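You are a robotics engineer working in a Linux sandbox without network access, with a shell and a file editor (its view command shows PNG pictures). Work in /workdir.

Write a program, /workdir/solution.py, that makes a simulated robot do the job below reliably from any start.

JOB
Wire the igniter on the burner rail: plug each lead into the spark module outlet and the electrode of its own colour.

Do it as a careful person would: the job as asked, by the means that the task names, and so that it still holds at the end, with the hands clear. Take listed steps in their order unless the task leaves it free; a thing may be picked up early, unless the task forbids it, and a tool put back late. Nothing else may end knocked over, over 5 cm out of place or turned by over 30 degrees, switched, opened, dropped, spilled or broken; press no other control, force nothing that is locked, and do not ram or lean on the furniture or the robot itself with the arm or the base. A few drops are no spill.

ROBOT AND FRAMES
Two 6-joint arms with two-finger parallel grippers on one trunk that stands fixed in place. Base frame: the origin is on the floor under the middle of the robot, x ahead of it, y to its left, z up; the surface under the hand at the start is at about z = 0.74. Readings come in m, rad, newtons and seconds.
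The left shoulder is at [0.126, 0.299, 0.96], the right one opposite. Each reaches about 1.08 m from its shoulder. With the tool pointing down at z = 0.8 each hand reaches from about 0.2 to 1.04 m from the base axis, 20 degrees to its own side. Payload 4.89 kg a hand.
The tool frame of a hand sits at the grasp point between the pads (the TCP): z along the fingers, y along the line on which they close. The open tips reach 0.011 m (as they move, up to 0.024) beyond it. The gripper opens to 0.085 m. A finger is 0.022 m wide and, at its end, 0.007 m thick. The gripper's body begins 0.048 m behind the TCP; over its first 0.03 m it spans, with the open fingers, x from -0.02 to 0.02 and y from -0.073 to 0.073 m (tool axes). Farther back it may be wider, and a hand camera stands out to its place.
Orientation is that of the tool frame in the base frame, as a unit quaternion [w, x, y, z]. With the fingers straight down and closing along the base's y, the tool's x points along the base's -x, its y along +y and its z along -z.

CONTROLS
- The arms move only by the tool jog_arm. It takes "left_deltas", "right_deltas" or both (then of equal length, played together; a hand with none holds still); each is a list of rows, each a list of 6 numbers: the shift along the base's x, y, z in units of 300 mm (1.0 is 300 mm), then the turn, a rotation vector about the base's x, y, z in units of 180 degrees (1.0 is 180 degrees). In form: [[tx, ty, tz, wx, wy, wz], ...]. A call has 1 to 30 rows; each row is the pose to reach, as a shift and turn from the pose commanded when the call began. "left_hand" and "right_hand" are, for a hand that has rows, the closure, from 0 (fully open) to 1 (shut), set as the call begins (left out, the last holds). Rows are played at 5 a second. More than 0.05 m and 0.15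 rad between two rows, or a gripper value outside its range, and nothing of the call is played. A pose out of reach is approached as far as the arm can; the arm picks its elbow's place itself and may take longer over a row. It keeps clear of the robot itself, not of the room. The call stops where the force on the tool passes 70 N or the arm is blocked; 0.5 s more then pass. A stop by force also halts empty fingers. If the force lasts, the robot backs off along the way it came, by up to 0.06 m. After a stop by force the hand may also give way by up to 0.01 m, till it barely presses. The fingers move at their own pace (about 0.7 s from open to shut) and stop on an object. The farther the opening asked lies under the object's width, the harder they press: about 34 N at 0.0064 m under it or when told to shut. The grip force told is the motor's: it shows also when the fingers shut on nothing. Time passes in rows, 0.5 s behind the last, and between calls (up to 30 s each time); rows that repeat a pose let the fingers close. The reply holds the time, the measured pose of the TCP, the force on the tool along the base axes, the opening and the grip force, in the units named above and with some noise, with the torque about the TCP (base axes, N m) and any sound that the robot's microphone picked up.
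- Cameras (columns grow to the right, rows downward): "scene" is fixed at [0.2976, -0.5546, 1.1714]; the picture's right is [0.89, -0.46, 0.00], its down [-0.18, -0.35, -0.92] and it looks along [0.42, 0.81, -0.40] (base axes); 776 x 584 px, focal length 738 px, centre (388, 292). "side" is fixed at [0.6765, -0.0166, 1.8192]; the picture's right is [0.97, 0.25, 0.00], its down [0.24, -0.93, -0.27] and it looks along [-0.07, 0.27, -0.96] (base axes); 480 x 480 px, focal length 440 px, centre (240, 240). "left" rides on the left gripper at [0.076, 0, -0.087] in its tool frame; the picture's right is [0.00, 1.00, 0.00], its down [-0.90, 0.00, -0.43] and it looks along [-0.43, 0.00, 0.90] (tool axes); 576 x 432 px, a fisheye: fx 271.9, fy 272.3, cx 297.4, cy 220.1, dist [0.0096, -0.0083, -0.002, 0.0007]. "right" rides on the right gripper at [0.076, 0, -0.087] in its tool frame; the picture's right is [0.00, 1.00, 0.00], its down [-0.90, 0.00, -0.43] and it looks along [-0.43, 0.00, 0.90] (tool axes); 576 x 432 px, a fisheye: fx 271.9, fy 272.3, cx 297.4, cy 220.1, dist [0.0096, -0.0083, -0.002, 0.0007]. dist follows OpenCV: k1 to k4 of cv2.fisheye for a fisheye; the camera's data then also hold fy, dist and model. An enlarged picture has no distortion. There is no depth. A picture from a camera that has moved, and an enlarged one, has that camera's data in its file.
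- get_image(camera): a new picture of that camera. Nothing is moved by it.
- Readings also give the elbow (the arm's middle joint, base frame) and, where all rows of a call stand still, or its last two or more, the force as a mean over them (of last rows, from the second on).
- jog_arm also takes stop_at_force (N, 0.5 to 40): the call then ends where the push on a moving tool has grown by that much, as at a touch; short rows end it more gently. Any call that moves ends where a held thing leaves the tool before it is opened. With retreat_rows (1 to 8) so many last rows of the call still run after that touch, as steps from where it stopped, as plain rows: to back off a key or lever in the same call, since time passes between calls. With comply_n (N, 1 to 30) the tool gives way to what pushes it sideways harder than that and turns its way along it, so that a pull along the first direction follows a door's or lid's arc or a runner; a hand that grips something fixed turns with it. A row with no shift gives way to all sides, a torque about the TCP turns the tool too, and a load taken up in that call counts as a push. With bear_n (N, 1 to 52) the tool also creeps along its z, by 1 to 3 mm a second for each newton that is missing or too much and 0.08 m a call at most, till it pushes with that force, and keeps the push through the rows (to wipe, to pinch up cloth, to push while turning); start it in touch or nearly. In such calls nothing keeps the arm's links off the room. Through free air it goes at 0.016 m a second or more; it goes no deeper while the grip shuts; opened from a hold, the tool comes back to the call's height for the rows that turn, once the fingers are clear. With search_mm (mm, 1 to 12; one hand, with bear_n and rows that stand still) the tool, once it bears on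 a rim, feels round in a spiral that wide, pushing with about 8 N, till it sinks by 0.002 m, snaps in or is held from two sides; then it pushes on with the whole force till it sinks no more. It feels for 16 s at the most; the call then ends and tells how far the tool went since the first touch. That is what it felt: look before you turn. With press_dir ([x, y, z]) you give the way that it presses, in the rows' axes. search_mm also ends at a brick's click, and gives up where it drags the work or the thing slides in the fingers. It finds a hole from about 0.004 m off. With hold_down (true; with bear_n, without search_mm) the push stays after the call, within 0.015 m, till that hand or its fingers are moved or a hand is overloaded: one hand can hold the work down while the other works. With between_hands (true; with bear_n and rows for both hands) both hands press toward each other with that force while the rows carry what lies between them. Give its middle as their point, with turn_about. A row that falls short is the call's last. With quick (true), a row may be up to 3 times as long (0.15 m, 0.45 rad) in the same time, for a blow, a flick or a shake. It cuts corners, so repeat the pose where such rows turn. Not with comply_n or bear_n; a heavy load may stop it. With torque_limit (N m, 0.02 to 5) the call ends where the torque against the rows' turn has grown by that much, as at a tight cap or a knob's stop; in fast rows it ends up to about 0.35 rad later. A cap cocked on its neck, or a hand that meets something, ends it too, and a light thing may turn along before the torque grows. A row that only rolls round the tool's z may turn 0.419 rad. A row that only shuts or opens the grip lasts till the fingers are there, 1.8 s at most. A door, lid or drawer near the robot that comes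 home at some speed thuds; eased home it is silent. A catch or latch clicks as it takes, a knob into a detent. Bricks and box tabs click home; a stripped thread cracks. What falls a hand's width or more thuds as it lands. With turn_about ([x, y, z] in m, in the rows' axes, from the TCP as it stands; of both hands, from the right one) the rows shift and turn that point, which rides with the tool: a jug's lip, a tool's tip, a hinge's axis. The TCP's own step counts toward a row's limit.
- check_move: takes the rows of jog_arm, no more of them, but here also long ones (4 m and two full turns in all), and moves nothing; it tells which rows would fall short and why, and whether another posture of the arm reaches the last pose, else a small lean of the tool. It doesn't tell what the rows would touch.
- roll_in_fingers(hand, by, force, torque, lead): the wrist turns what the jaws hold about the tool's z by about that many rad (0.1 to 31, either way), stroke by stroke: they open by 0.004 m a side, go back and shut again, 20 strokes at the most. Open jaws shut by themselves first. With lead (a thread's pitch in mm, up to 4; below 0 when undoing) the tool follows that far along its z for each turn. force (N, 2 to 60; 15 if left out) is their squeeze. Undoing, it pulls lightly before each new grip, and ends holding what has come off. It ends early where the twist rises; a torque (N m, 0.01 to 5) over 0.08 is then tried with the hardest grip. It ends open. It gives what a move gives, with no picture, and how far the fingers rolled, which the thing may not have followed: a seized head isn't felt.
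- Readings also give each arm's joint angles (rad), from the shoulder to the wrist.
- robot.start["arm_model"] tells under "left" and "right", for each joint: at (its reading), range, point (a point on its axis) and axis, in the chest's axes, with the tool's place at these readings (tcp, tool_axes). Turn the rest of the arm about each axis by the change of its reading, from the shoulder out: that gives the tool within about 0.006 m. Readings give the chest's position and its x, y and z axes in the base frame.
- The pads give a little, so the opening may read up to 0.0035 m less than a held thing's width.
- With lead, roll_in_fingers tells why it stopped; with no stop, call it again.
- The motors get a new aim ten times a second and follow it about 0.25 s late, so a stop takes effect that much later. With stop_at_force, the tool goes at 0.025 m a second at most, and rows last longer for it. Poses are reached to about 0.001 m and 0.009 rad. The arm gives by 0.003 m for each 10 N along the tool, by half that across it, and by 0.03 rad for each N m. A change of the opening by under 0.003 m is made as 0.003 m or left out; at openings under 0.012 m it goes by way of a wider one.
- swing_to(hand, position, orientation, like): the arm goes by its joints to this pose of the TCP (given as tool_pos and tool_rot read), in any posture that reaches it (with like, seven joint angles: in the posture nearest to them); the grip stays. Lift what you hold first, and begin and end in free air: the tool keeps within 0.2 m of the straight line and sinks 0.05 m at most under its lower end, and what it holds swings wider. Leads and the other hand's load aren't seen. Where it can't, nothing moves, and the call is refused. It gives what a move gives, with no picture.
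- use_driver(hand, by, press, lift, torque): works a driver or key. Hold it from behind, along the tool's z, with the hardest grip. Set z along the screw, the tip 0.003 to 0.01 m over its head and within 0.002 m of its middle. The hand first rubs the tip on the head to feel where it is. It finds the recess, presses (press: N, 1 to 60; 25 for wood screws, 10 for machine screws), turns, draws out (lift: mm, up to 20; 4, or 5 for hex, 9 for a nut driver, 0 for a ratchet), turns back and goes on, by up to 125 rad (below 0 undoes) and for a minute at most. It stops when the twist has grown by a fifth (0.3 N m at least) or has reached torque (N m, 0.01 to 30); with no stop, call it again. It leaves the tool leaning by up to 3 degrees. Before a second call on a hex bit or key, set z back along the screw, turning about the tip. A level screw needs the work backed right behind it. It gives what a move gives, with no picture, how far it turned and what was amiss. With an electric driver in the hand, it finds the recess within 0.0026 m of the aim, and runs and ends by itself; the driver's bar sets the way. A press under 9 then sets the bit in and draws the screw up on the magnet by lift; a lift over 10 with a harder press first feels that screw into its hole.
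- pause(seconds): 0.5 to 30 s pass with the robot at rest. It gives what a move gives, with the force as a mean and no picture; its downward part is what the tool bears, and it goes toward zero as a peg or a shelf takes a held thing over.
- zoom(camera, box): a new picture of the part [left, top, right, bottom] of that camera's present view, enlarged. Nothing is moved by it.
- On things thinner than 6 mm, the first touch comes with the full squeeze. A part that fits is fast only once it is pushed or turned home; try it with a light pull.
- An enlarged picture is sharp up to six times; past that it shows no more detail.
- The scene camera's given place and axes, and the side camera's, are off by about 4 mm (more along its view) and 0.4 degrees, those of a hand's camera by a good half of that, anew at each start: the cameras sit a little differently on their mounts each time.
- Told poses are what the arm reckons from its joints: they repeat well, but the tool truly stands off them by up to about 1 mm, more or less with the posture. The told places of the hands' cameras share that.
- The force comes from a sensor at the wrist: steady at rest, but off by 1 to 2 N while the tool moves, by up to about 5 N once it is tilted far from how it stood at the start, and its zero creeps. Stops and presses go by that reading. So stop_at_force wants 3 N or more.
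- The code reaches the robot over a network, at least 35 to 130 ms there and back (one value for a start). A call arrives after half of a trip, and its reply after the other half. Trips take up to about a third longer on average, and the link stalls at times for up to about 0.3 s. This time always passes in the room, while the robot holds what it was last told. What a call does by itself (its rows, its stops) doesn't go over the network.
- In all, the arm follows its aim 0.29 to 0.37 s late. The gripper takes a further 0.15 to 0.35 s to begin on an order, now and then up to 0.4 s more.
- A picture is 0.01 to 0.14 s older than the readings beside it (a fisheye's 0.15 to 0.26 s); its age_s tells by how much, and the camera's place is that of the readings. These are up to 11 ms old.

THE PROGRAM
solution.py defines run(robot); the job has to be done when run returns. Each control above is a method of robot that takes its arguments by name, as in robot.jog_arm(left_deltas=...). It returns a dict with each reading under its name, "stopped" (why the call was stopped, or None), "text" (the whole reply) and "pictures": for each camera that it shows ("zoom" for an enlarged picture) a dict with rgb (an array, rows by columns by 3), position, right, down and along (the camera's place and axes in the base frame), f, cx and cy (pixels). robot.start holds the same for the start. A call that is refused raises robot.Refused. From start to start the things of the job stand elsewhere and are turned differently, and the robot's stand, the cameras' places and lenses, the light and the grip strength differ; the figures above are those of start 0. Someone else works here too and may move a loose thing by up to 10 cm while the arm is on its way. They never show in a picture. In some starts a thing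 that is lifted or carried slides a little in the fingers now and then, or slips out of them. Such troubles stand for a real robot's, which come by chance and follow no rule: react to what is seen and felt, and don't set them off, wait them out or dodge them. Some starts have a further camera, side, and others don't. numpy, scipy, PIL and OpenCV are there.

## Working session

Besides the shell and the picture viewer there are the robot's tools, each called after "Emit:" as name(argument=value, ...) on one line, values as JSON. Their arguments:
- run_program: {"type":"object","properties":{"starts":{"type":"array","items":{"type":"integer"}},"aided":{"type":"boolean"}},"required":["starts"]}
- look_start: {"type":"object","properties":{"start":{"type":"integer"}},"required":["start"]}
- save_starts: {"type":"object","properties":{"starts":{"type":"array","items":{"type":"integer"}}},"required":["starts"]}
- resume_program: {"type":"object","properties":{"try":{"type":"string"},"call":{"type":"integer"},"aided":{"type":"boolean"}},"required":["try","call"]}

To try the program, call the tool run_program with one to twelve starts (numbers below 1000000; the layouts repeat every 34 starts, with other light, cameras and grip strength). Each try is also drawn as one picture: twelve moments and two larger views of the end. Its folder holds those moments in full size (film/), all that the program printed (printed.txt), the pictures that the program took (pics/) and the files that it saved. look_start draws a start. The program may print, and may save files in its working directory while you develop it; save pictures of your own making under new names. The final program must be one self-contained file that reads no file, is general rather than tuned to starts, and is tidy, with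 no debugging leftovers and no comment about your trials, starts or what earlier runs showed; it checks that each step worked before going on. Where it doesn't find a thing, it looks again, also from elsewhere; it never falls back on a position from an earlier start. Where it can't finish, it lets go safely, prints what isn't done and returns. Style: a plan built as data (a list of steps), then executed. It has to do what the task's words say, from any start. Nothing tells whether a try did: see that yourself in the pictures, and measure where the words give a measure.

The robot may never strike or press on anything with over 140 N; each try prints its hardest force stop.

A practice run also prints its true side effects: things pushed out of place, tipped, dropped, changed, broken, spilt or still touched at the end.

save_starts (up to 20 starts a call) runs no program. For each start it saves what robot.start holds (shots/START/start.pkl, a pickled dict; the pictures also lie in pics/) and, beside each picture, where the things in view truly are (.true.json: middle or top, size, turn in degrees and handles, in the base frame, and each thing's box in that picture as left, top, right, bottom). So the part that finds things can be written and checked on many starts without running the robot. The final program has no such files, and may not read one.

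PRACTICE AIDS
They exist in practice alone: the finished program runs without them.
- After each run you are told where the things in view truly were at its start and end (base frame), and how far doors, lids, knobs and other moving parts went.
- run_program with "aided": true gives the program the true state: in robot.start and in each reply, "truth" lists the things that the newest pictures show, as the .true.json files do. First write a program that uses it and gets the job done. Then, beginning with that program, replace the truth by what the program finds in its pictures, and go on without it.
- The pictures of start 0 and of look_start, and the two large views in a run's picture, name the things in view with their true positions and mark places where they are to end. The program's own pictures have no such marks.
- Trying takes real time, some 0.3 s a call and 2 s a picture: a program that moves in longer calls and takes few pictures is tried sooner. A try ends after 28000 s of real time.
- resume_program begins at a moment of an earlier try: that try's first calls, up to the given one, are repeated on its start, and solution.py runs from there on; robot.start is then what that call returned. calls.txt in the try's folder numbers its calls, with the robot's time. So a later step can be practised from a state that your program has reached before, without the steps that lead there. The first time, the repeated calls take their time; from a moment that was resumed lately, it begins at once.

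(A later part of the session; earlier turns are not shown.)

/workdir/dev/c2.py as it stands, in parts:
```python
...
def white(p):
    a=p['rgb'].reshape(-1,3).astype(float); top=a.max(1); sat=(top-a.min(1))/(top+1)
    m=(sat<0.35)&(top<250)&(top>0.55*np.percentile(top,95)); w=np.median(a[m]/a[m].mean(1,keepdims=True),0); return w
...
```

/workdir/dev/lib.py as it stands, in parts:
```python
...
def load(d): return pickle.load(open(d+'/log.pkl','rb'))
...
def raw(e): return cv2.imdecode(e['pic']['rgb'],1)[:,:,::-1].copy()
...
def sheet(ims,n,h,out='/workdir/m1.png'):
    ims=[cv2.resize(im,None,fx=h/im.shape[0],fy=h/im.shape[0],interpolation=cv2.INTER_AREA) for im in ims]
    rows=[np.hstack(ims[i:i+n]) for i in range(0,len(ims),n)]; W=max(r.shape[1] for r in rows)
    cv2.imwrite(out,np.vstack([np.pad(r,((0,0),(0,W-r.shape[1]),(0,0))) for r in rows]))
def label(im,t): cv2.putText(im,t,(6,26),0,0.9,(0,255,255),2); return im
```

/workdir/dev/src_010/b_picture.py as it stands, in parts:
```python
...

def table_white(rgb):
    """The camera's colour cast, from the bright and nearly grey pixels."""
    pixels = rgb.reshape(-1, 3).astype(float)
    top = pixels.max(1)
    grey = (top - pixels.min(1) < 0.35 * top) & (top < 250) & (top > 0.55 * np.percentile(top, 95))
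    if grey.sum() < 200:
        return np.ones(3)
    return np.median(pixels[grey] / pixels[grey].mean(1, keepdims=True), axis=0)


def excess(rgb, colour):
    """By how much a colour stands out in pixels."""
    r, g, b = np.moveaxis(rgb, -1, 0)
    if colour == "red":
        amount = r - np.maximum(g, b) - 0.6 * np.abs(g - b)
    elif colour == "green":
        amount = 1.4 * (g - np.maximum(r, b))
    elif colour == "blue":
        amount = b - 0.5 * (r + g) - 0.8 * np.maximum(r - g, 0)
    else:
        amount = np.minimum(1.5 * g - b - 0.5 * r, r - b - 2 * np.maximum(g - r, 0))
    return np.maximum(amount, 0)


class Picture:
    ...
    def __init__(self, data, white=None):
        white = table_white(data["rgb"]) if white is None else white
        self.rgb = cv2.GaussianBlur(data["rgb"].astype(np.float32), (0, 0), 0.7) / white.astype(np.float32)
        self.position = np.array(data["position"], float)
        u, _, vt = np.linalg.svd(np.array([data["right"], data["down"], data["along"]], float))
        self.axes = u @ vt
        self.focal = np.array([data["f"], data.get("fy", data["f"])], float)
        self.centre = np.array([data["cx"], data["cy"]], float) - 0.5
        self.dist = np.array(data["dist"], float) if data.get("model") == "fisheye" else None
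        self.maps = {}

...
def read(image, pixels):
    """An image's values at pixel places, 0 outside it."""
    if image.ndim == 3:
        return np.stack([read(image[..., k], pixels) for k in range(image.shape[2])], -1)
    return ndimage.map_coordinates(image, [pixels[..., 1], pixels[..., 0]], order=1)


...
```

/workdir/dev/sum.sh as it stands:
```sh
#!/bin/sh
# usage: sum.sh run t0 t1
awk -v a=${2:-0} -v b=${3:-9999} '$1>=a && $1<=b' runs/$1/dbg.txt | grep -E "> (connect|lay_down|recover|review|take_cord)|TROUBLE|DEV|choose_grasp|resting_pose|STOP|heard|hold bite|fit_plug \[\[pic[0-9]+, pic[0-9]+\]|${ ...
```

```bash
cd /workdir && cat src/g_job.py; cat dev/hook.py
```

```text
# ---------------------------------------------------------------- the job

class Job:
    def __init__(self, robot):
        self.robot = robot
        self.arm = Arm(robot, "left")
        self.eye = Eye(self.arm)
        self.bench = Bench()
        self.order = list(COLOURS)
        self.held, self.source, self.tried = None, None, []

    # -------- moving and looking

    def reaches(self, pose):
        joints = self.arm.joints_at(pose)
        return joints is not None and self.bench.within_walls(joints)

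    def ease(self, goal, guard=8, rest=0):
        """Go slowly to a pose, and no farther once something holds the hand back."""
        if not self.arm.move(goal, guard=guard, rest=rest):
            raise Trouble(self.arm.reply["stopped"])

    def rise(self):
        """Go up into the free air over the cords. Returns its height."""
        level = self.bench.height + CRUISE
        if self.arm.pose.position[2] < level - 0.01:
            self.ease(self.arm.pose.at_height(level))
        return level

    def travel(self, goal, opening=None):
        level = self.rise()
        for pose in [goal.at_height(level)] * bool(goal.position[2] < level - 0.01) + [goal]:
            if not self.arm.move(pose, opening, rest=2 * (pose is goal)):
                raise Trouble(self.arm.reply["stopped"])

    def look(self, target, distance, ways):
        """Aim the camera at a point in the first of the ways (yaw, pitch, aside) that is in reach."""
        for way in ways:
            pose = self.eye.viewpoint(np.asarray(target), distance, *way)
            if self.reaches(pose):
                return self.travel(pose)
        raise Trouble("no view of the place is in reach")

    def overview(self, spot, distance):
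        self.look(spot, distance, product((0.0, 0.5, -0.5), (-0.1, 0.15, 0.4)))
        picture = self.eye.whole()
        self.bench.note_furniture(picture)
        return picture

    def rail_views(self, ways):
        """Enlarged pictures of the sockets, each with the tool's axes."""
        rail, views = self.bench.rail, []
        middle = rail.sockets.mean(0)
        for yaw, pitch in ways:
            self.look(middle, 0.25, [(rail.yaw + yaw, pitch * share) for share in (1, 0.6, 0.2, -0.3)])
            views.append((self.eye.close(middle, 0.14), self.arm.measured[1]))
        return views

    # -------- taking stock

    def park(self):
        idle = Arm(self.robot, "right")
        if not idle.move(Pose(PARKING, 0.0, 0.0)):
            raise Trouble("the right hand did not get out of the way")

    def survey_rail(self):
        """Find the sockets and their colours, and with them how the camera truly sits on the hand."""
        bench, z = self.bench, self.bench.height + SOCKET_HEIGHT
        votes, hint = max((find_rail(Picture(data), z) for data in self.robot.start["pictures"].values()),
                          key=lambda found: found[0])
        spots = [hint.origin] if votes > 4 else []
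        for spot in spots + [(x, y, z) for x in (0.7, 0.55) for y in (0.3, 0.55, 0.05)]:
            with suppress(Trouble):
                votes, rail = find_rail(self.overview(spot, 0.4), z)
                if votes < 5.5:
                    continue
                bench.rail = rail
                views = self.rail_views([(0.0, -0.5), (1.4, 0.35), (0.0, 0.7), (-1.4, 0.35)])
                colours = socket_colours([picture for picture, _ in views], rail)
                views = [(picture, axes, find_holes(picture, rail, colours, 0.009)) for picture, axes in views]
                if len(colours) == len(SOCKETS) and min(len(holes) for _, _, holes in views) >= 3:
                    rail, error, misses = fit_rail_and_mount(views, rail)
                    if np.percentile(misses, 80) < 0.001:
                        bench.rail, bench.colours, self.eye.error = rail, colours, error
                        return
        raise Trouble("the burner rail was not found")

    def survey_leads(self):
        """Look to both sides of the rail, and put the leads in order: side by side, the inner one first."""
        bench = self.bench
        for side in (-0.3, 0.3):
            with suppress(Trouble):
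                self.look_for_plugs(bench.rail.to_base((-0.03, side, -0.04)))

        def rank(colour):
            places = [plug.middle for plug in bench.loose[colour]] or [bench.rail.origin]
            aside = (np.mean(places, axis=0) - bench.rail.origin) @ heading(bench.rail.yaw + np.pi / 2)
            return aside <= 0, abs(aside)

        self.order.sort(key=rank)

    def look_for_plugs(self, spot):
        """Take an overview, and note the plugs that show clearly in it."""
        picture = self.overview(spot, 0.34)
        seen = {colour: [plug for score, plug in self.bench.loose_plugs(picture, colour) if score > 0.89]
                for colour in COLOURS}
        self.bench.loose.update({colour: plugs for colour, plugs in seen.items() if plugs})
        return picture, [plug for plugs in seen.values() for plug in plugs]

    def review(self):
        """See whether the rail still stands where it did, and what is in its sockets."""
        bench = self.bench
        picture = self.overview(bench.rail.origin, 0.4)
        votes, rail = find_rail(picture, bench.rail.origin[2])
        if votes > 3.5 and socket_colours([picture], rail) == bench.colours \
                and np.linalg.norm(rail.sockets - bench.rail.sockets, axis=1).max() > 0.014:
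            bench.rail = rail
        pictures = [picture for picture, _ in self.rail_views([(0.7, 0.6), (-0.7, 0.6), (0.0, 0.6)])]
        for picture in pictures:
            holes = find_holes(picture, bench.rail, bench.open_sockets, 0.012)
            if len(holes) > 1:
                bench.rail = shifted_rail(picture, bench.rail, holes)
        lifts = {name: height_in_socket(pictures, name[0], bench.socket(name)) for name in bench.colours}
        bench.seated = {name for name in bench.seated if lifts[name] == 0}
        bench.standing = {name: Plug(bench.socket(name) + lifts[name] * UP, UP)
                          for name in bench.open_sockets if lifts[name] is not None}

    # -------- taking a plug

    def tried_at(self, point):
        """The grasps that were already tried near a point for the present socket."""
        return [grasp for place, grasp in self.tried if np.linalg.norm(place - point) < 0.02]

    def locate(self, name):
        """Find the loose plug nearest to a socket. Returns it, a picture from its side and the other plugs."""
        bench, colour, socket = self.bench, name[0], self.bench.socket(name)

        def rank(found):
            score, plug = found
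            return 4 * max(0.9 - score, 0) + np.linalg.norm(plug.middle - socket) + 0.1 * len(self.tried_at(plug.middle))

        spots = sorted((plug.middle - socket for plug in bench.loose[colour]), key=np.linalg.norm)[:1]
        spots = [socket + spot * min(1, 0.33 / np.linalg.norm(spot)) for spot in spots]
        spots += [bench.rail.to_base((x, y, -0.04)) for x in (-0.07, 0.1) for y in (0.0, 0.28, -0.28)]
        for lenient, spot in product((False, True), spots):
            with suppress(Trouble):
                picture, plugs = self.look_for_plugs(spot)
                for _, rough in sorted(bench.loose_plugs(picture, colour, on_sockets=lenient), key=rank)[:3]:
                    first = self.eye.close(rough.middle, 0.05)
                    score, plug = plug_on_ray(first, colour, unit(rough.middle - first.position), bench.height)
                    plug, (share,) = fit_plug([first], colour, plug)
                    if score + share > (1.15 if lenient else 1.55):
                        others = [other for other in plugs if np.linalg.norm(other.middle - rough.middle) > 0.005]
                        return *self.measure(colour, plug, first), others
        raise Lost("no loose plug of this colour was found")

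    def measure(self, colour, rough, first):
        """A plug's true pose, from a first picture and a second one from the plug's side."""
        ray = unit(rough.middle - first.position)
        aside = -0.55 if ray @ heading(rough.yaw + np.pi / 2) > 0 else 0.55
        self.look(rough.middle, 0.29, [(yaw, pitch, side) for yaw in (rough.yaw, 0.0) for pitch in (-0.1, 0.2)
                                       for side in (aside, -aside)])
        second = self.eye.close(rough.middle, 0.055)
        middles = along_ray(first, ray, self.bench.height + np.arange(0.005, 0.085, 0.003))
        score, plug = best_plug([first, second], colour, middles, range(-20, 91, 10))
        plug, shares = fit_plug([first, second], colour, plug)
        if score < 0.6 or shares.min() < 0.35:
            raise Trouble("the plug did not show clearly")
        return plug, second

    def way_in(self, held, name):
        """A yaw at which a plug held like this can be pushed into its socket, or None."""
        obstacles = self.bench.obstacles()
        for yaw in self.bench.rail.yaw + np.array(SIDE_TURNS):
            home = placing(held, self.bench.socket(name), yaw, np.pi / 2)
            if bite(held) > FIRM_BITE and 0.4 < home.pitch < 1.3 and obstacles.clearance([home], OPENINGS[1]) > 0 \
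                    and self.reaches(home) and self.reaches(home.shifted((HOVER + PIN_LENGTH) * UP)):
                return yaw
        return None

    def choose_grasp(self, plug, name, others):
        """The best grasp that has room, or None; one that also lets the plug go in comes first."""
        fits = cache(lambda lean: self.way_in(nominal_hold(lean), name) is not None)
        yaws = [plug.yaw + d for d in (0.0, 0.17, -0.17)] + [self.bench.rail.yaw + d for d in SIDE_TURNS]
        obstacles, failed, options = self.bench.obstacles(others), self.tried_at(plug.middle), []
        for yaw, lean, depth, opening in product(yaws, LEANS, GRASP_DEPTHS, OPENINGS):
            grasp, skew = Grasp(yaw, lean, depth, opening), abs(plug.axis @ heading(yaw + np.pi / 2))
            pose = grasp.pose(plug)
            if skew < 0.18 and -0.95 < pose.pitch < 1.3 and (room := obstacles.clearance([pose], opening)) > 0:
                cost = 3 * abs(lean - 0.82) + 5 * skew + 500 * (GRASP_DEPTHS[0] - depth) + 100 * (OPENINGS[0] - opening)
                cost += 10 * (depth < FIRM_BITE or not fits(lean)) + 0.8 * (room < TOUCH)
                cost += 3 * sum(abs(lean - old.lean) < 0.2 and opening == old.opening for old in failed)
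                options.append((cost, grasp))
        for _, grasp in sorted(options, key=lambda option: option[0]):
            if all(self.reaches(grasp.pose(plug).shifted(lift * UP)) for lift in (0.0, CRUISE)):
                return grasp
        return None

    def take(self, name):
        """Take a plug for a socket. False if it could only be taken by its cord."""
        colour = name[0]
        if name in self.bench.standing:
            plug, side, others = self.bench.standing.pop(name), None, []
        else:
            plug, side, others = self.locate(name)
        grasp = self.choose_grasp(plug, name, others)
        if grasp is None or len(self.tried_at(plug.middle)) > 2:
            self.take_cord(colour, plug, others)
            return False
        self.travel(grasp.pose(plug).shifted(0.06 * UP), grasp.opening)
        if side is not None:
            last = self.eye.close(plug.middle, 0.04)
            if likeness(last, colour, plug.front, plug.axis) < 0.4:
                self.tried.append((plug.middle, grasp))
                raise Trouble("the plug has moved")
            plug, _ = fit_plug([side, last], colour, plug, doubt=(0.002, 0.05))
            grasp = self.choose_grasp(plug, name, others) or grasp
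        self.pinch(plug, grasp, 2 * BODY_RADIUS)
        self.bench.loose[colour] = [other for other in self.bench.loose[colour] if other in others]
        return True

    def take_cord(self, colour, plug, others):
        """Take the cord of a plug that the fingers cannot get at, at the first place that has room."""
        pictures = []
        for aside in (-0.5, 0.5):
            self.look(plug.middle + 0.08 * heading(plug.yaw), 0.28, product((plug.yaw, 0.0), (-0.1, 0.2), [aside]))
            pictures.append(self.eye.close(plug.at(0.06), 0.1))
        points = trace_cord(pictures, colour, plug, self.bench.height)
        obstacles = self.bench.obstacles(others + [plug], floors=False)
        for point, way in zip(points[2:], unit(points[4:] - points[:-4])):
            yaw = np.arctan2(way[1], way[0])
            piece = Plug(point - (PAD + 0.004) * heading(yaw), heading(yaw))
            grasp = Grasp(yaw, 0.0, min(0.008, point[2] - self.bench.height + TOUCH), OPENINGS[1])
            pose = grasp.pose(piece)
            if abs(way[2]) < 0.85 and not self.tried_at(piece.middle) \
                    and obstacles.clearance([pose], grasp.opening) > 0.002 and self.reaches(pose):
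                self.travel(pose.shifted(0.06 * UP), grasp.opening)
                self.pinch(piece, grasp, 2 * CORD_RADIUS)
                self.held.front = self.held.at(-0.04)
                self.bench.loose[colour] = []
                return
        raise Trouble("the fingers can get neither at the plug nor at its cord")

    def pinch(self, plug, grasp, width):
        """Come down on a thing of that width, shut the fingers on it and lift it a little."""
        arm, pose = self.arm, grasp.pose(plug)
        self.tried.append((plug.middle, grasp))
        arm.move(pose.shifted(0.05 * UP), grasp.opening)
        arm.move(pose, guard=4, step=0.01)
        if bite(arm.pose.to_tool(plug)) < width / 2 - 0.004:
            raise Trouble("the fingers met something above the plug")
        arm.grip(0.0)
        if abs((gap := arm.gap) - width) > 0.0015:
            arm.grip(grasp.opening)
            raise Trouble(f"the fingers shut to {gap:.4f} m, not to {width} m")
        self.held, self.source = arm.pose.to_tool(plug), arm.pose
        arm.move(arm.pose.shifted((PIN_LENGTH + 0.002) * UP))

    def check_hold(self, colour):
        """See how the plug sits in the fingers now."""
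        if self.arm.gap < BODY_RADIUS:
            raise Trouble("the plug has slipped out")
        pose = self.arm.pose
        plug = pose.to_base(self.held)
        picture = self.eye.close(plug.at(0.014), 0.032)
        fronts = plug.at(np.arange(-0.014, 0.0141, 0.001))[:, None] + np.outer((0, -0.0015, 0.0015), pose.axes[:, 1])
        scores = likeness(picture, colour, fronts, plug.axis)
        plug = Plug(fronts[scores > scores.max() - 0.03].mean(0), plug.axis)
        plug, (share,) = fit_plug([picture], colour, plug, held=True, doubt=(0.003, 0.1))
        if share < 0.4:
            raise Trouble("the plug does not sit well in the fingers")
        self.held = pose.to_tool(plug)

    def carry(self, goal):
        """Lift the held plug, turn it on the first part of the way and bring it level to a pose."""
        start, goal = self.arm.pose, self.arm.unwound(goal)
        obstacles, towards = self.bench.obstacles(), (goal.position - start.position) * [1, 1, 0]
        for lift in (0.035, 0.065, 0.095):
            lifted = start.shifted(lift * UP + 0.06 * towards)
            turned = goal.shifted(-0.7 * towards).at_height(max(goal.position[2] + 0.01, lifted.position[2]))
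            if obstacles.clearance(lifted.way_to(turned, 0.01), 2 * BODY_RADIUS) > 0.02:
                break
        self.ease(lifted)
        self.ease(turned)
        self.ease(goal, rest=2)

    # -------- plugging in

    def aim(self, name):
        """The socket's place, checked against the holes that show from here."""
        bench = self.bench
        picture = self.eye.close(bench.socket(name), 0.08)
        holes = find_holes(picture, bench.rail, bench.open_sockets, 0.006)
        if holes:
            return shifted_rail(picture, bench.rail, holes).sockets[bench.colours[name]]
        if len(socket_colours([picture], bench.rail).items() & bench.colours.items()) < 2:
            raise Misfit("the socket is not where it was")
        return bench.socket(name)

    def plug_in(self, name):
        """Bring the held plug over its socket and push it home. False if it is held wrongly for that."""
        colour, arm = name[0], self.arm
        yaw = self.way_in(self.held, name)
        if yaw is None:
            return False
        self.carry(placing(self.held, self.bench.socket(name) + (HOVER + PIN_LENGTH) * UP, yaw, np.pi / 2))
        socket = self.aim(name)
        for search in (4, 8):
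            self.check_hold(colour)
            yaw = self.way_in(self.held, name)
            if yaw is None:
                return False
            ready = placing(self.held, socket + (PIN_LENGTH + 0.004) * UP, yaw, np.pi / 2)
            self.ease(ready.at_height(max(arm.pose.position[2], ready.position[2])))
            arm.move(ready, guard=5, step=0.02)
            snapped = arm.press(25, search_mm=search)
            if not snapped and arm.gap > BODY_RADIUS and arm.pose.position[2] < ready.position[2] - 0.009:
                snapped = arm.press(34)
            if snapped:
                self.bench.seated.add(name)
                self.let_go(OPENINGS[1], -0.1 * arm.pose.axes[:, 2])
                return True
            arm.move(ready.shifted(0.016 * UP), rest=2, step=0.005)
            if arm.gap < BODY_RADIUS:
                break
        raise Misfit("the plug would not snap in")

    # -------- putting right

    def let_go(self, opening, retreat):
        self.arm.grip(opening)
        self.held = None
        self.ease(self.arm.pose.shifted(retreat), guard=6)

    def resting_pose(self, colour):
        """Where to lay the held plug, its cord towards the lead's other end, to have most room to take it well."""
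        bench, options = self.bench, []
        ends = [bench.socket(name) for name in bench.seated if name[0] == colour]
        end = ends[0] if ends else self.source.position + 0.15 * heading(self.source.yaw)
        leads = [Plug(plug.at(s), plug.axis) for plugs in bench.loose.values() for plug in plugs
                 for s in np.arange(0, 0.16, 0.03)]
        obstacles, floors = bench.obstacles(leads, floors=False), bench.obstacles()
        z = TRAY_FLOOR + BODY_RADIUS - SOCKET_HEIGHT
        for spot in bench.rail.to_base(grid(np.arange(-0.1, 0.21, 0.02), np.arange(-0.4, 0.41, 0.02), [z]).reshape(-1, 3)):
            x, y, _ = end - spot
            yaw = np.arctan2(y, x)
            room = obstacles.distance(spot + np.outer((-0.02, 0.0, 0.02, 0.04), heading(yaw))).min() - 0.015
            if 0.12 < np.hypot(x, y) < CORD_REACH and room > 0:
                again = [placing(nominal_hold(LEANS[0]), spot, yaw + swing, 0.0) for swing in (0.0, -0.35, 0.35)]
                room = min(room, obstacles.clearance(again, OPENINGS[0]), 0.015)
                cost = 10 * np.linalg.norm(spot - self.arm.pose.position) - 500 * room + 3 * len(self.tried_at(spot))
                options.append((cost, placing(self.held, spot, yaw, 0.0), again[0]))
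        for _, pose, again in sorted(options, key=lambda option: option[0]):
            if floors.clearance([pose.shifted(0.004 * UP)], WIDE) > 0 and self.reaches(pose) and self.reaches(again):
                return pose
        raise Trouble("there is no room to lay the plug down")

    def lay_down(self, colour):
        """Lay the held plug at a good place, else back where it was, else right under the hand."""
        arm, opening = self.arm, OPENINGS[0]
        try:
            self.ease(self.resting_pose(colour).at_height(self.rise()))
            opening = WIDE
        except Trouble:
            with suppress(Trouble):
                self.ease(self.source.at_height(self.rise()))
        arm.move(arm.pose.at_height(self.bench.height + 0.01), guard=4, step=0.02)
        self.bench.loose[colour] = [arm.pose.to_base(self.held)]
        self.let_go(opening, 0.05 * UP)

    def recover(self, colour):
        """Get the hand empty and free after something has gone wrong."""
        if self.held is not None and self.arm.gap > CORD_RADIUS:
            self.lay_down(colour)
        elif self.held is not None:
            self.bench.loose[colour] = [self.arm.pose.to_base(self.held)]
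            self.let_go(OPENINGS[0], 0.01 * UP)

    def connect(self, colour, row):
        name, self.tried = (colour, row), []
        for _ in range(ATTEMPTS):
            if name in self.bench.seated or self.arm.reply["clock"] > TIME_LIMIT:
                return
            try:
                if not (self.take(name) and self.plug_in(name)):
                    self.lay_down(colour)
            except Trouble as trouble:
                print(f"{colour} {row}: {trouble}")
                if isinstance(trouble, Lost):
                    return
                with suppress(Trouble):
                    self.recover(colour)
                    if isinstance(trouble, Misfit):
                        self.review()

    def wire(self, number, row):
        self.connect(self.order[number], row)

    def mend(self):
        """See that every plug stands right down in its socket, and plug in again what does not."""
        for _ in range(3):
            self.review()
            if not self.bench.open_sockets:
                return
            for name in sorted(self.bench.open_sockets, reverse=True):
                self.connect(*name)

    def withdraw(self):
        self.travel(Pose(np.array([0.45, 0.35, self.bench.height + 0.3]), 0.0, 0.0))


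PLAN = ([(Job.park,), (Job.survey_rail,), (Job.survey_leads,)]
        + [(Job.wire, number, row) for number in range(len(COLOURS)) for row in ROWS]
        + [(Job.mend,)])


def run(robot):
    job = Job(robot)
    try:
        for step, *arguments in PLAN:
            step(job, *arguments)
    except (Trouble, robot.Refused) as trouble:
        print(f"Stopped early: {trouble}")
    with suppress(Trouble, robot.Refused):
        job.withdraw()
    missing = [f"{colour} {row}" for colour, row in product(COLOURS, ROWS) if (colour, row) not in job.bench.seated]
    print("Not plugged in: " + ", ".join(missing) if missing else "All four leads are plugged in at both ends.")


# ======== development logging (not part of the final program)
import pickle as _pk, time as _tm
_CAP=1000; _DEV={}
_F=open('dbg.txt','w',buffering=1); _PICS=[]; _S={'t':0.0,'truth':None,'tag':''}
def _r(v,n=4): return np.round(np.asarray(v,float),n).tolist()
def _w(*a): print('%6.1f'%_S['t'],*a,file=_F)
def _fmt(v):
    if isinstance(v,Plug): return 'Plug(c=%s yaw=%.0f rise=%.1f)'%(_r(v.at(0.011)),np.degrees(v.yaw),np.degrees(np.arcsin(np.clip(v.axis[2],-1,1))))
    if isinstance(v,Pose): return 'Pose(%s %.0f %.0f)'%(_r(v.position),np.degrees(v.yaw),np.degrees(v.pitch))
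    if isinstance(v,Grasp): return 'Grasp(yaw=%.0f lean=%.0f d=%.4f o=%.3f)'%(np.degrees(v.yaw),np.degrees(v.lean),v.depth,v.opening)
    if isinstance(v,Picture): return 'pic%d'%getattr(v,'n',-1)
    if isinstance(v,Rail): return 'Rail(%s %.1f)'%(_r(v.origin),np.degrees(v.yaw))
    if isinstance(v,(list,tuple)): return '['+', '.join(map(_fmt,v))+']' if len(v)<9 else '[..%d]'%len(v)
    if isinstance(v,dict): return '{'+', '.join('%s:%s'%(k,_fmt(x)) for k,x in v.items())+'}'
    if isinstance(v,np.ndarray): return str(_r(v)) if v.size<7 else 'arr(med %.4f max %.4f)'%(np.median(v),v.max())
    if isinstance(v,(float,np.floating)): return '%.3f'%v
    return str(v)
def _things():
    t=_S['truth']; return [] if t is None else t['things'] if isinstance(t,dict) else t
def _near(col,pl):
    T=[t for t in _things() if t['name']==col+' plug']
    if not T: return ''
    t=min(T,key=lambda t:np.linalg.norm(t['centre']-pl.middle)); return 'ERR %s rise_true %s'%(_r((pl.at(0.011)-t['centre'])*1000,1),90-t['tilt'])
class _Robot:
    def __init__(s,robot): s._r=robot; s.start=robot.start; s.Refused=robot.Refused
    def __getattr__(s,name):
        def call(**k):
            r=getattr(s._r,name)(**k); _S['n']=_S.get('n',0)+1
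            if r.get('clock') is not None: _S['t']=r['clock']
            if _S['t']>_CAP: raise SystemError('development time limit')
            if r.get('pictures') and r.get('truth') is not None: _S['truth']=r['truth']
            if name=='jog_arm':
                x=[l for l in r['text'].split('\n') if not l.startswith(('left_','right_','chest','clock','left joints'))]
                if x or 'stop_at_force' in k or 'left_hand' in k: _w('    jog#%d'%_S['n'],r['left_tool_pos'],'F',r['left_ft_force'],'gap',r['left_finger_gap'],r['left_grasp_force'],{a:b for a,b in k.items() if a in('stop_at_force','bear_n')},' | '.join(x).replace('stopped in row','STOP row').replace('the force on the tool changed by as much as was asked','force').replace('the left tool went since the first touch','sank').split('; the commanded')[0][:250])
            return r
        return call
def _wrap(owner,name,quiet=False,pre=False):
    f=getattr(owner,name) if not isinstance(owner,dict) else owner[name]
    def g(*a,**k):
        args=[x for x in a if not isinstance(x,(Job,Bench,Eye,Arm))]
        if pre: _S['tag']=name+' '+' '.join(_fmt(x) for x in args if isinstance(x,(str,tuple)))[:22]; _w('>',name,_fmt(args),'call',_S.get('n',0))
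        try: out=f(*a,**k)
        except Trouble as e: _w('  !',name,'TROUBLE',e); raise
        if not quiet: _w('  ',name,_fmt(args[:2])[:70] if not pre else '','->',_fmt(out),_near(a[1],out[0]) if name=='fit_plug' else '')
        return out
    if isinstance(owner,dict): owner[name]=g
    else: setattr(owner,name,g)
for _n in ('fit_plug','shifted_rail'): _wrap(globals(),_n)
for _n in ('connect','take','measure','check_hold','aim','plug_in','lay_down','recover','review','take_cord','pinch','let_go','overview','rail_views'):
    if hasattr(Job,_n): _wrap(Job,_n,quiet=_n not in('aim','plug_in'),pre=True)
_wrap(Job,'choose_grasp'); _wrap(Job,'resting_pose'); _wrap(globals(),'height_in_socket'); _wrap(globals(),'trace_cord')
_ch=Job.check_hold
def _check(self,c):
    h=self.held; _ch(self,c); g=self.held
    _w('   hold bite %.1f -> %.1f lean %.0f -> %.0f along %.1f'%(1000*bite(h),1000*bite(g),np.degrees(np.arctan2(-h.axis[2],-h.axis[0])),np.degrees(np.arctan2(-g.axis[2],-g.axis[0])),1000*(g.front-h.front)@h.axis))
Job.check_hold=_check
_cg=Job.choose_grasp
def _choose(self,plug,name,others):
    if name in _DEV.get('cord',()) and not self.tried: return None
    return _cg(self,plug,name,others)
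Job.choose_grasp=_choose
_ca=Job.carry; _RNG=[None]
def _carry(self,goal):
    if _RNG[0] is None: _RNG[0]=np.random.default_rng(int(self.robot.start['pictures']['left']['rgb'].sum())%100000)
    if _RNG[0].random()<_DEV.get('drop',0):
        ease=self.ease; n=[0]; k=_RNG[0].choice([2,3,3]); share=_RNG[0].random()
        def e2(g,**kw):
            n[0]+=1
            if n[0]==k:
                ease(self.arm.pose.blend(g,share)); _w('  ! DEV DROP'); self.arm.grip(0.04); self.arm.move(self.arm.pose.shifted(0.04*UP-0.03*self.arm.pose.axes[:,2])); self.arm.grip(0.0); raise Trouble('dev drop')
            ease(g,**kw)
        self.ease=e2
        try: _ca(self,goal)
        finally: del self.ease
    else: _ca(self,goal)
Job.carry=_carry
_fm=fit_rail_and_mount
def fit_rail_and_mount(v,r):
    o=_fm(v,r); _w('   mount',[len(x[2]) for x in v],_fmt(o),[(t['centre'],t['yaw']) for t in _things() if t['name']=='burner rail']); return o
_fr=find_rail
def find_rail(*a):
    o=_fr(*a); _w('   find_rail',_fmt(o)); return o
_fh=find_holes
def find_holes(*a):
    o=_fh(*a); _w('   holes',list(o)); return o
_bp=best_plug
def best_plug(*a):
    o=_bp(*a)
    if a[0][0].dist is None: _w('   best_plug',_fmt(o))
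    return o
_lk=likeness
def likeness(p,c,f,*a,**k):
    o=_lk(p,c,f,*a,**k)
    if np.ndim(o)==0: _w('   likeness',_fmt(p),c,'%.2f'%o)
    return o
_dv=Eye.develop
def _develop(self,data):
    p=_dv(self,data); p.n=len(_PICS)
    d=dict(data); d['rgb']=cv2.imencode('.png',data['rgb'])[1]
    _PICS.append(dict(tag=_S['tag'],pic=d,truth=_things(),tool=self.arm.measured,gap=self.arm.gap,white=self.white,error=self.error,t=_S['t'],held=None if _S['job'].held is None else (_S['job'].held.front,_S['job'].held.axis),rail=None if _S['job'].bench.rail is None else (_S['job'].bench.rail.origin,_S['job'].bench.rail.yaw),seated=set(_S['job'].bench.seated),colours=dict(_S['job'].bench.colours)))
    return p
Eye.develop=_develop
_ji=Job.__init__
def _init(self,robot): _S['job']=self; _ji(self,robot)
Job.__init__=_init
_run=run
def run(robot):
    try: _run(_Robot(robot))
    finally:
        b=_S['job'].bench; _w('END table',_fmt(b.table),'trays',[(_r(t.middle),round(np.degrees(t.yaw))) for t in b.trays],'order',_S['job'].order,'sockets',{k:_r(b.socket(k)) for k in b.colours})
        _pk.dump(_PICS,open('log.pkl','wb'))
```

```bash
cd /workdir && cat dev/lib.py && cat dev/t_light.py && ls shots | tr '\n' ' ' && ls shots/57 shots/57/pics 2>/dev/null; ls runs | tr '\n' ' '
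```

```text
import sys,glob,pickle,time,re
exec(''.join(open(f).read() for f in sorted(glob.glob('/workdir/src/*.py'))))
def load(d): return pickle.load(open(d+'/log.pkl','rb'))
def pic(e):
    d=dict(e['pic']); d['rgb']=cv2.imdecode(d['rgb'],1); return Picture(d,e['white']).remount(e['tool'][1],e['error'])
def raw(e): return cv2.imdecode(e['pic']['rgb'],1)[:,:,::-1].copy()
def bench(e):
    b=Bench(); b.rail=Rail(*e['rail']); b.colours=e['colours']; b.seated=set(e['seated']); return b
def sheet(ims,n,h,out='/workdir/m1.png'):
    ims=[cv2.resize(im,None,fx=h/im.shape[0],fy=h/im.shape[0],interpolation=cv2.INTER_AREA) for im in ims]
    rows=[np.hstack(ims[i:i+n]) for i in range(0,len(ims),n)]; W=max(r.shape[1] for r in rows)
    cv2.imwrite(out,np.vstack([np.pad(r,((0,0),(0,W-r.shape[1]),(0,0))) for r in rows]))
def label(im,t): cv2.putText(im,t,(6,26),0,0.9,(0,255,255),2); return im
exec(open('/workdir/dev/lib.py').read())
import os,json
rows=[]
for s in sorted(int(s) for s in os.listdir('shots')):
    st=pickle.load(open('shots/%d/start.pkl'%s,'rb')); d=st['pictures']['left']; p=Picture(d)
    T=json.load(open('shots/%d/pics/000_left.true.json'%s)); T=T['things'] if isinstance(T,dict) else T
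    out={}
    for c in COLOURS:
        v=[float(p.sample(ndimage.maximum_filter(p.strength(c),3),np.array([t['centre']]))[0]) for t in T if t['name']==c+' plug']
        out[c]=max(v) if v else np.nan
    ty=[]; tb=[]
    for t in T:
        if 'tray' in t['name']:
            pts=np.array(t['centre'])+grid(np.linspace(-.08,.08,9),np.linspace(-.08,.08,9),[0]).reshape(-1,3)
            ty.append(np.percentile(p.sample(p.strength('yellow'),pts),70)); r,g,b=p.sample(p.rgb,pts).T; tb.append(np.percentile((r-b)/(r+12),60))
    tab=find_table(p,0.74)
    w=table_white(d['rgb']); clip=(d['rgb'].max(2)>=250).mean()
    rows.append((s,*w,clip,*[out[c] for c in COLOURS],max(ty,default=np.nan),max(tb,default=np.nan),*(tab.ravel() if tab is not None else [np.nan]*4)))
R=np.array(rows); np.set_printoptions(precision=2,suppress=True,linewidth=200)
print('s, white rgb, clip, red green blue yellow, tray yellow, tray brown, table x0 y0 x1 y1')
print(np.nanpercentile(R,[0,5,50,95,100],axis=0))
bad=(R[:,4]>0.12)|(R[:,9]>0.2)|(R[:,8]<0.38)|(R[:,14]<0.95)|(R[:,14]>1.02)|(R[:,13]>1.05)|(R[:,13]<0.98)|(np.abs(R[:,1:4]-1).max(1)>0.12)|(R[:,10]<0.3)
print(R[bad])
0 1 10 100 101 102 103 104 105 106 107 108 109 11 110 111 112 113 114 115 116 117 118 119 12 120 121 122 123 124 125 126 127 128 129 13 130 131 132 133 134 135 136 137 138 139 14 140 141 142 143 144 145 146 147 148 149 15 150 151 152 153 154 155 156 157 158 16 17 18 19 2 20 21 22 23 24 25 26 27 28 29 3 30 31 32 33 4 5 57 6 7 8 9 shots/57:
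pics
start.pkl

shots/57/pics:
000_left.json
000_left.png
000_left.true.json
000_right.json
000_right.png
000_right.true.json
000_scene.json
000_scene.png
000_scene.true.json
000_side.json
000_side.png
000_side.true.json
002_start1 004_start0 005_start0 006_start0 007_start0 008_start11 008_start2 008_start27 008_start29 008_start6 008_start7 009_start0 009_start11 009_start2 009_start27 010_start0 010_start11 010_start2 010_start27 011_start36 011_start39 011_start41 011_start45 011_start48 011_start52 011_start57 011_start65 
```

```bash
cd /workdir && cat > dev/v2.py <<'E'
exec(open('/workdir/dev/lib.py').read())
ims=[]
for s in sys.argv[3:]:
    ims.append(label(cv2.imread('shots/%s/pics/000_%s.png'%(s,sys.argv[1])),s))
sheet(ims,int(sys.argv[2]),360)
E
python dev/v2.py left 3 57 102 120 122 140 129 136 27 115 && python - <<'E'
exec(open('/workdir/dev/lib.py').read())
L=load('runs/011_start57'); print(len(L),[(i,e['tag'],e['pic']['rgb'].size) for i,e in enumerate(L)], L[0]['white'])
sheet([raw(e) for e in L[:2]],2,500,'/workdir/m2.png')
E
```

```text
1 [(0, 'overview ', 367296)] [1.14285714 1.00695652 0.84991568]
```

View /workdir/m1.png

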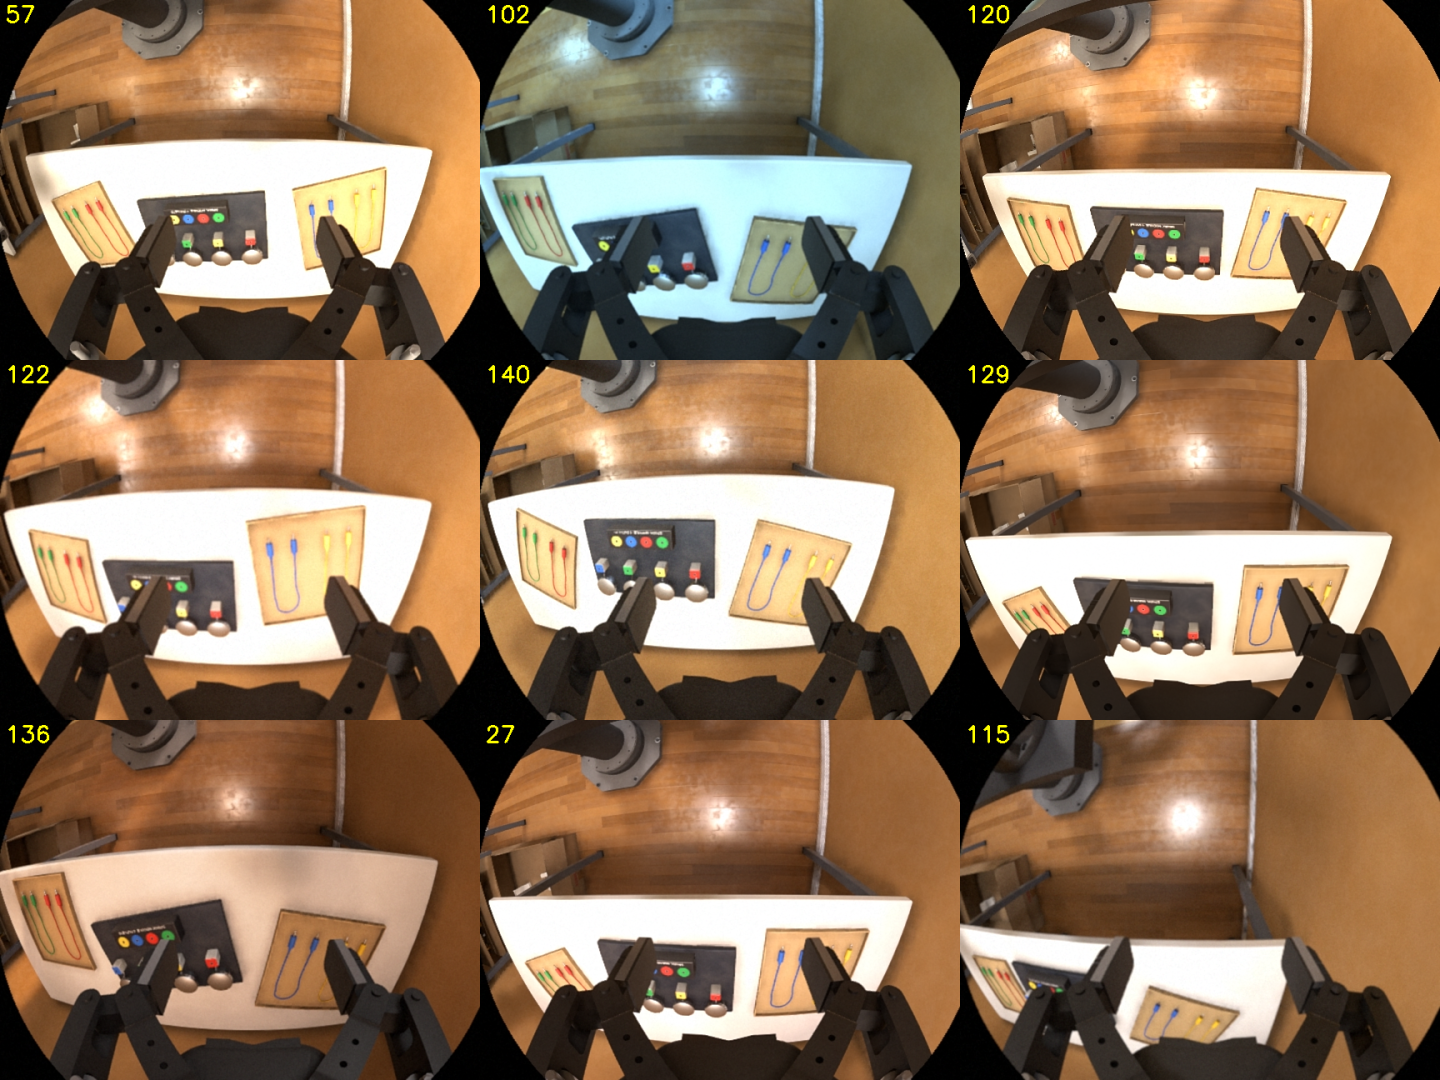

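View /workdir/m2.png

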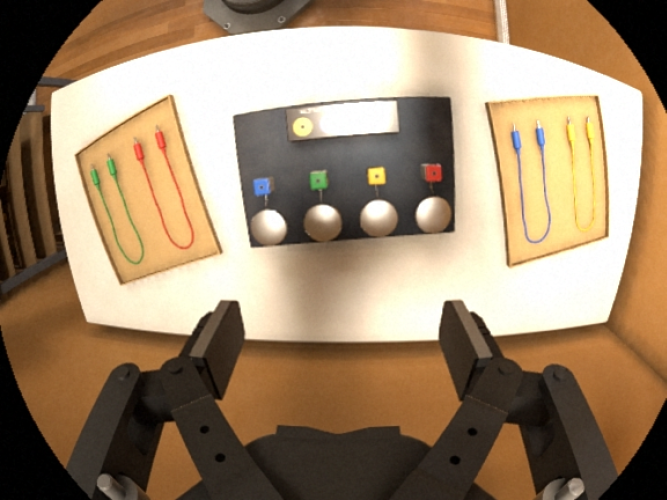

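```bash
cd /workdir && cat > dev/t_wb.py <<'E'
exec(open('/workdir/dev/lib.py').read())
def tw2(rgb):
    px=rgb.reshape(-1,3).astype(float)
    sel=(px[:,2]>0.62*np.percentile(px[:,2],90))&(px.max(1)<250)
    if sel.sum()<200: return np.ones(3),0
    return np.median(px[sel]/px[sel].mean(1,keepdims=True),axis=0),sel.mean()
np.set_printoptions(precision=2,suppress=True,linewidth=200)
for d in sorted(glob.glob('runs/01[01]_*')):
    L=load(d); W=[e for e in L if e['pic'].get('model')=='fisheye']
    a=np.array([np.r_[table_white(raw(e)[:,:,::-1]),tw2(raw(e)[:,:,::-1])[0],tw2(raw(e)[:,:,::-1])[1],(raw(e).max(2)>=250).mean()] for e in W])
    print(d,len(W),a[0],'std',a.std(0))
for s in (57,102,120,122,140,129,136,27,115):
    rgb=pickle.load(open('shots/%d/start.pkl'%s,'rb'))['pictures']['left']['rgb']; print(s,table_white(rgb),tw2(rgb))
E
python dev/t_wb.py
```

```text
runs/010_start0 11 [1.07 0.99 0.94 1.07 0.99 0.94 0.3  0.  ] std [0.   0.   0.   0.   0.   0.   0.03 0.  ]
runs/010_start11 25 [1.06 0.99 0.95 1.06 0.99 0.96 0.29 0.  ] std [0.   0.   0.   0.   0.   0.   0.01 0.  ]
runs/010_start2 42 [1.06 1.   0.94 1.06 1.   0.94 0.22 0.07] std [0.01 0.   0.01 0.   0.   0.   0.05 0.05]
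runs/010_start27 13 [1.1  0.98 0.92 1.1  0.99 0.92 0.28 0.  ] std [0.01 0.   0.01 0.01 0.   0.01 0.03 0.02]
runs/011_start36 42 [1.17 0.97 0.86 1.17 0.97 0.86 0.28 0.01] std [0.   0.   0.   0.   0.   0.   0.02 0.  ]
runs/011_start39 13 [1.12 1.01 0.87 1.12 1.01 0.87 0.19 0.09] std [0.   0.   0.   0.   0.   0.   0.03 0.03]
runs/011_start41 12 [1.11 1.01 0.88 1.11 1.01 0.89 0.29 0.  ] std [0.01 0.   0.01 0.01 0.   0.01 0.01 0.  ]
runs/011_start45 16 [1.03 1.02 0.96 1.03 1.02 0.96 0.3  0.  ] std [0.01 0.   0.01 0.01 0.   0.01 0.07 0.07]
runs/011_start48 14 [1.06 1.   0.93 1.06 1.   0.93 0.28 0.01] std [0.   0.   0.   0.   0.   0.   0.02 0.  ]
runs/011_start52 14 [1.08 0.98 0.93 1.08 0.98 0.94 0.16 0.13] std [0.01 0.   0.01 0.01 0.   0.01 0.06 0.06]
runs/011_start57 1 [1.14 1.01 0.85 1.13 1.01 0.86 0.03 0.31] std [0. 0. 0. 0. 0. 0. 0. 0.]
runs/011_start65 14 [1.1  1.01 0.89 1.1  1.01 0.89 0.24 0.06] std [0.   0.   0.   0.   0.   0.   0.04 0.03]
57 [1.13 1.   0.87] (array([1.12, 1.  , 0.87]), np.float64(0.015576774691358024))
102 [0.99 1.07 0.93] (array([0.84, 1.04, 1.12]), np.float64(0.06338011188271606))
120 [1.13 1.   0.87] (array([1.14, 1.  , 0.86]), np.float64(0.016911008230452676))
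122 [1.13 0.98 0.89] (array([1.12, 0.99, 0.89]), np.float64(0.020065747170781894))
140 [1.1 1.  0.9] (array([1.08, 1.  , 0.92]), np.float64(0.02353395061728395))
129 [1.12 0.99 0.89] (array([1.11, 1.  , 0.89]), np.float64(0.025105291923868314))
136 [1.2  0.98 0.83] (array([1.2 , 0.98, 0.83]), np.float64(0.21012168852880658))
27 [1.13 0.98 0.89] (array([1.11, 0.98, 0.91]), np.float64(0.023248617541152265))
115 [1.09 0.99 0.92] (array([1.12, 0.99, 0.89]), np.float64(0.08389596193415638))
```

```bash
cd /workdir && cp -r src dev/src_011 && python - <<'E'
import re
p='src/b_picture.py'; s=open(p).read()
old=s[s.index('def table_white'):s.index('def excess')]
new='''def table_white(rgb):
    """The camera's colour cast, from the white table: of all large things it has the most blue."""
    pixels = rgb.reshape(-1, 3).astype(float)
    table = pixels[(pixels[:, 2] > 0.62 * np.percentile(pixels[:, 2], 90)) & (pixels.max(1) < 250)]
    if len(table) < 200:
        return np.ones(3)
    return np.median(table / table.mean(1, keepdims=True), axis=0)


'''
s=s.replace(old,new)
s=s.replace('''        self.rgb = cv2.GaussianBlur(data["rgb"].astype(np.float32), (0, 0), 0.7) / white.astype(np.float32)
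''','''        # All channels are cut off at the same level, so that what is overexposed stays white.
        balanced = np.minimum(data["rgb"] / white, 255 / white.max())
        self.rgb = cv2.GaussianBlur(balanced.astype(np.float32), (0, 0), 0.7)
''')
open(p,'w').write(s)
E
sed -i 's/^print(R\[bad\])/print(R[(R[:,4]>0.15)|(R[:,9]>0.22)|(R[:,14]<0.85)|(R[:,13]>1.05)|(R[:,13]<0.98)|(R[:,10]<0.28)])/' dev/t_light.py && python dev/t_light.py
```

```text
s, white rgb, clip, red green blue yellow, tray yellow, tray brown, table x0 y0 x1 y1
[[  0.     0.84   0.98   0.8    0.     0.43   0.39   0.     0.     0.13   0.18   0.46  -0.32   1.01   0.51]
 [  4.65   1.03   0.99   0.85   0.     0.49   0.46   0.41   0.05   0.14   0.29   0.49  -0.31   1.01   0.82]
 [111.5    1.09   1.     0.91   0.03   0.57   0.56   0.52   0.47   0.15   0.36   0.5   -0.22   1.02   0.98]
 [153.35   1.15   1.01   0.97   0.19   0.61   0.61   0.56   0.57   0.18   0.39   0.51  -0.19   1.04   0.99]
 [158.     1.21   1.04   1.12   0.27   0.65   0.63   0.58   0.62   0.22   0.43   0.51  -0.06   1.04   1.  ]]
[[  6.     1.14   0.99   0.87   0.2    0.58   0.61   0.54   0.62   0.16   0.36   0.5   -0.31   1.02   0.88]
 [  7.     1.07   1.03   0.9    0.15   0.58   0.59   0.52   0.43   0.15   0.36   0.51  -0.11   1.02   0.93]
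 [ 27.     1.11   0.98   0.91   0.16   0.5    0.53   0.49   0.53    nan    nan   0.5   -0.2    1.03   0.99]
 [ 29.     1.14   1.01   0.85   0.19   0.59   0.6    0.51   0.47   0.16   0.35   0.5   -0.32   1.03   0.89]
 [ 57.     1.12   1.     0.87   0.23   0.43   0.49   0.42   0.35   0.22   0.31   0.51  -0.24   1.02   0.93]
 [102.     0.84   1.04   1.12   0.17   0.57   0.52   0.55   0.     0.17   0.33   0.5   -0.31   1.02   0.89]
 [115.     1.12   0.99   0.89   0.07   0.46   0.46   0.52   0.49   0.14   0.29   0.5   -0.29   1.04   0.54]
 [117.     1.15   1.     0.85   0.07   0.53   0.54   0.56   0.61    nan    nan   0.49  -0.21   1.02   0.51]
 [118.     1.02   1.01   0.96   0.     0.58   0.51   0.48   0.38   0.14   0.42   0.51  -0.31   1.02   0.72]
 [119.     1.11   1.     0.89   0.16   0.57   0.54   0.53   0.6    0.16   0.35   0.5   -0.3    1.02   0.88]
 [120.     1.14   1.     0.86   0.2    0.54   0.61   0.39   0.29   0.19   0.28   0.48  -0.21   1.02   0.98]
 [122.     1.12   0.99   0.89   0.27   0.51   0.48   0.42   0.32   0.21   0.29   0.5   -0.22   1.03   0.99]
 [127.     1.1    1.     0.9    0.17   0.56   0.57   0.5    0.49   0.15   0.35   0.51  -0.21   1.02   0.99]
 [129.     1.11   1.     0.89   0.18   0.52   0.54   0.45   0.47   0.13   0.28   0.5   -0.22   1.03   0.98]
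 [132.     1.11   1.     0.89   0.15   0.55   0.57   0.48   0.49   0.15   0.34   0.51  -0.26   1.02   0.93]
 [134.     1.1    1.01   0.89   0.15   0.55   0.56   0.53   0.53   0.16   0.35   0.5   -0.2    1.02   0.99]
 [140.     1.08   1.     0.92   0.24   0.51   0.56   0.45   0.44   0.21   0.28   0.5   -0.2    1.02   0.99]
 [142.     1.1    1.     0.91   0.16   0.56   0.56   0.51   0.48   0.15   0.35   0.51  -0.3    1.02   0.89]
 [147.     1.21   1.     0.8    0.07   0.44   0.45   0.55   0.57   0.13   0.22   0.47  -0.24   1.04   0.51]
 [149.     1.09   1.     0.91   0.15   0.51   0.48   0.53   0.06   0.16   0.38   0.51  -0.24   1.02   0.94]
 [158.     1.19   1.     0.83   0.09   0.49   0.52   0.53   0.51   0.13   0.18   0.49  -0.26   1.02   0.55]]
```

```bash
cd /workdir && for d in runs/011_* runs/010_*; do echo -n "$d: "; grep -A4 '> pinch' $d/dbg.txt | grep -o 'gap 0.0[01][0-9]* [0-9.]*' | awk '$2<0.016{printf "%s/%d ",$2,$3}'; echo; done; python dev/brief.py 011 | cut -c1-900 | grep -A1 -E 'start(36|52)'; sh dev/sum.sh runs/011_start52 385 420 | cut -c1-220 | head -50
```

```text
runs/011_start36: 0.0129/27 0.0021/26 0.0129/26 0.0129/26 0.0129/26 0.0129/26 0.0129/26 0.0129/26 
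runs/011_start39: 0.0127/43 0.0127/43 0.0127/43 0.0127/43 0.0127/43 0.0127/43 0.0127/44 0.0127/43 
runs/011_start41: 0.0128/41 0.0128/41 0.0128/42 0.0128/41 0.0132/41 0.0128/41 0.0128/41 0.0128/41 
runs/011_start45: 0.0129/28 0.0129/29 0.0129/29 0.0129/28 0.0129/28 0.0129/28 0.0129/28 0.0129/29 0.0129/28 
runs/011_start48: 0.0129/24 0.0129/25 0.0129/24 0.0129/25 0.0129/24 0.0129/25 0.0129/24 0.0129/24 0.0129/25 
runs/011_start52: 0.0128/29 0.0132/29 0.0128/28 0.0128/28 0.0128/28 0.0128/28 0.0128/28 0.0128/28 0.0128/28 
runs/011_start57: 
runs/011_start65: 0.0127/24 0.0127/24 0.0127/24 0.0127/23 0.0127/23 0.0127/23 0.0127/23 0.0127/23 
runs/010_start0: 
runs/010_start11: 
runs/010_start2: 
runs/010_start27: 
011_start36 | bo@31 ok | be@80 CORD92 LAY106 ok | yo@187 ok | ye@244 CORD256 [261 the fingers can get neither at the plu] CORD269 [274 the fingers can get neither at the plu] CORD283 [288 the fingers can get neither at the plu] CORD296 [301 the fingers can get neither at the plu] CORD309 [314 the fingers can get neither at the plu] CORD322 [327 the fingers can get neither at the plu] CORD335 [340 the fingers can get neither at the plu] | ro@340 ok | re@393 ok | go@447 ok | ge@504 ok REV | ye@571 CORD579 [584 the fingers can get neither at the plu] CORD593 [598 the fingers can get neither at the plu] CORD607 [612 the fingers can get neither at the plu] CORD620 [626 the fingers can get neither at the plu] CORD634 [640 the fingers can get neither at the plu] CORD648 [653 the fingers can get neither at the plu] CORD662 [667 the fingers can get neither at the plu] REV | ye@681 CORD688 [694 th
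011_start39 | bo@33 ok | be@81 ok | yo@134 ok | ye@191 ok | ro@240 ok | re@290 ok | go@343 ok | ge@400 ok REV END  465.2 
--
011_start52 | bo@33 ok | be@86 ok | yo@141 ok | ye@201 ok | ro@251 ok | re@303 ok | go@358 LAY402 nosnap p34 ok | ge@502 ok REV END  567.7 
011_start57  END   11.6 awk: fatal: cannot open file `runs/runs/011_start52/dbg.txt' for reading: No such file or directory
```

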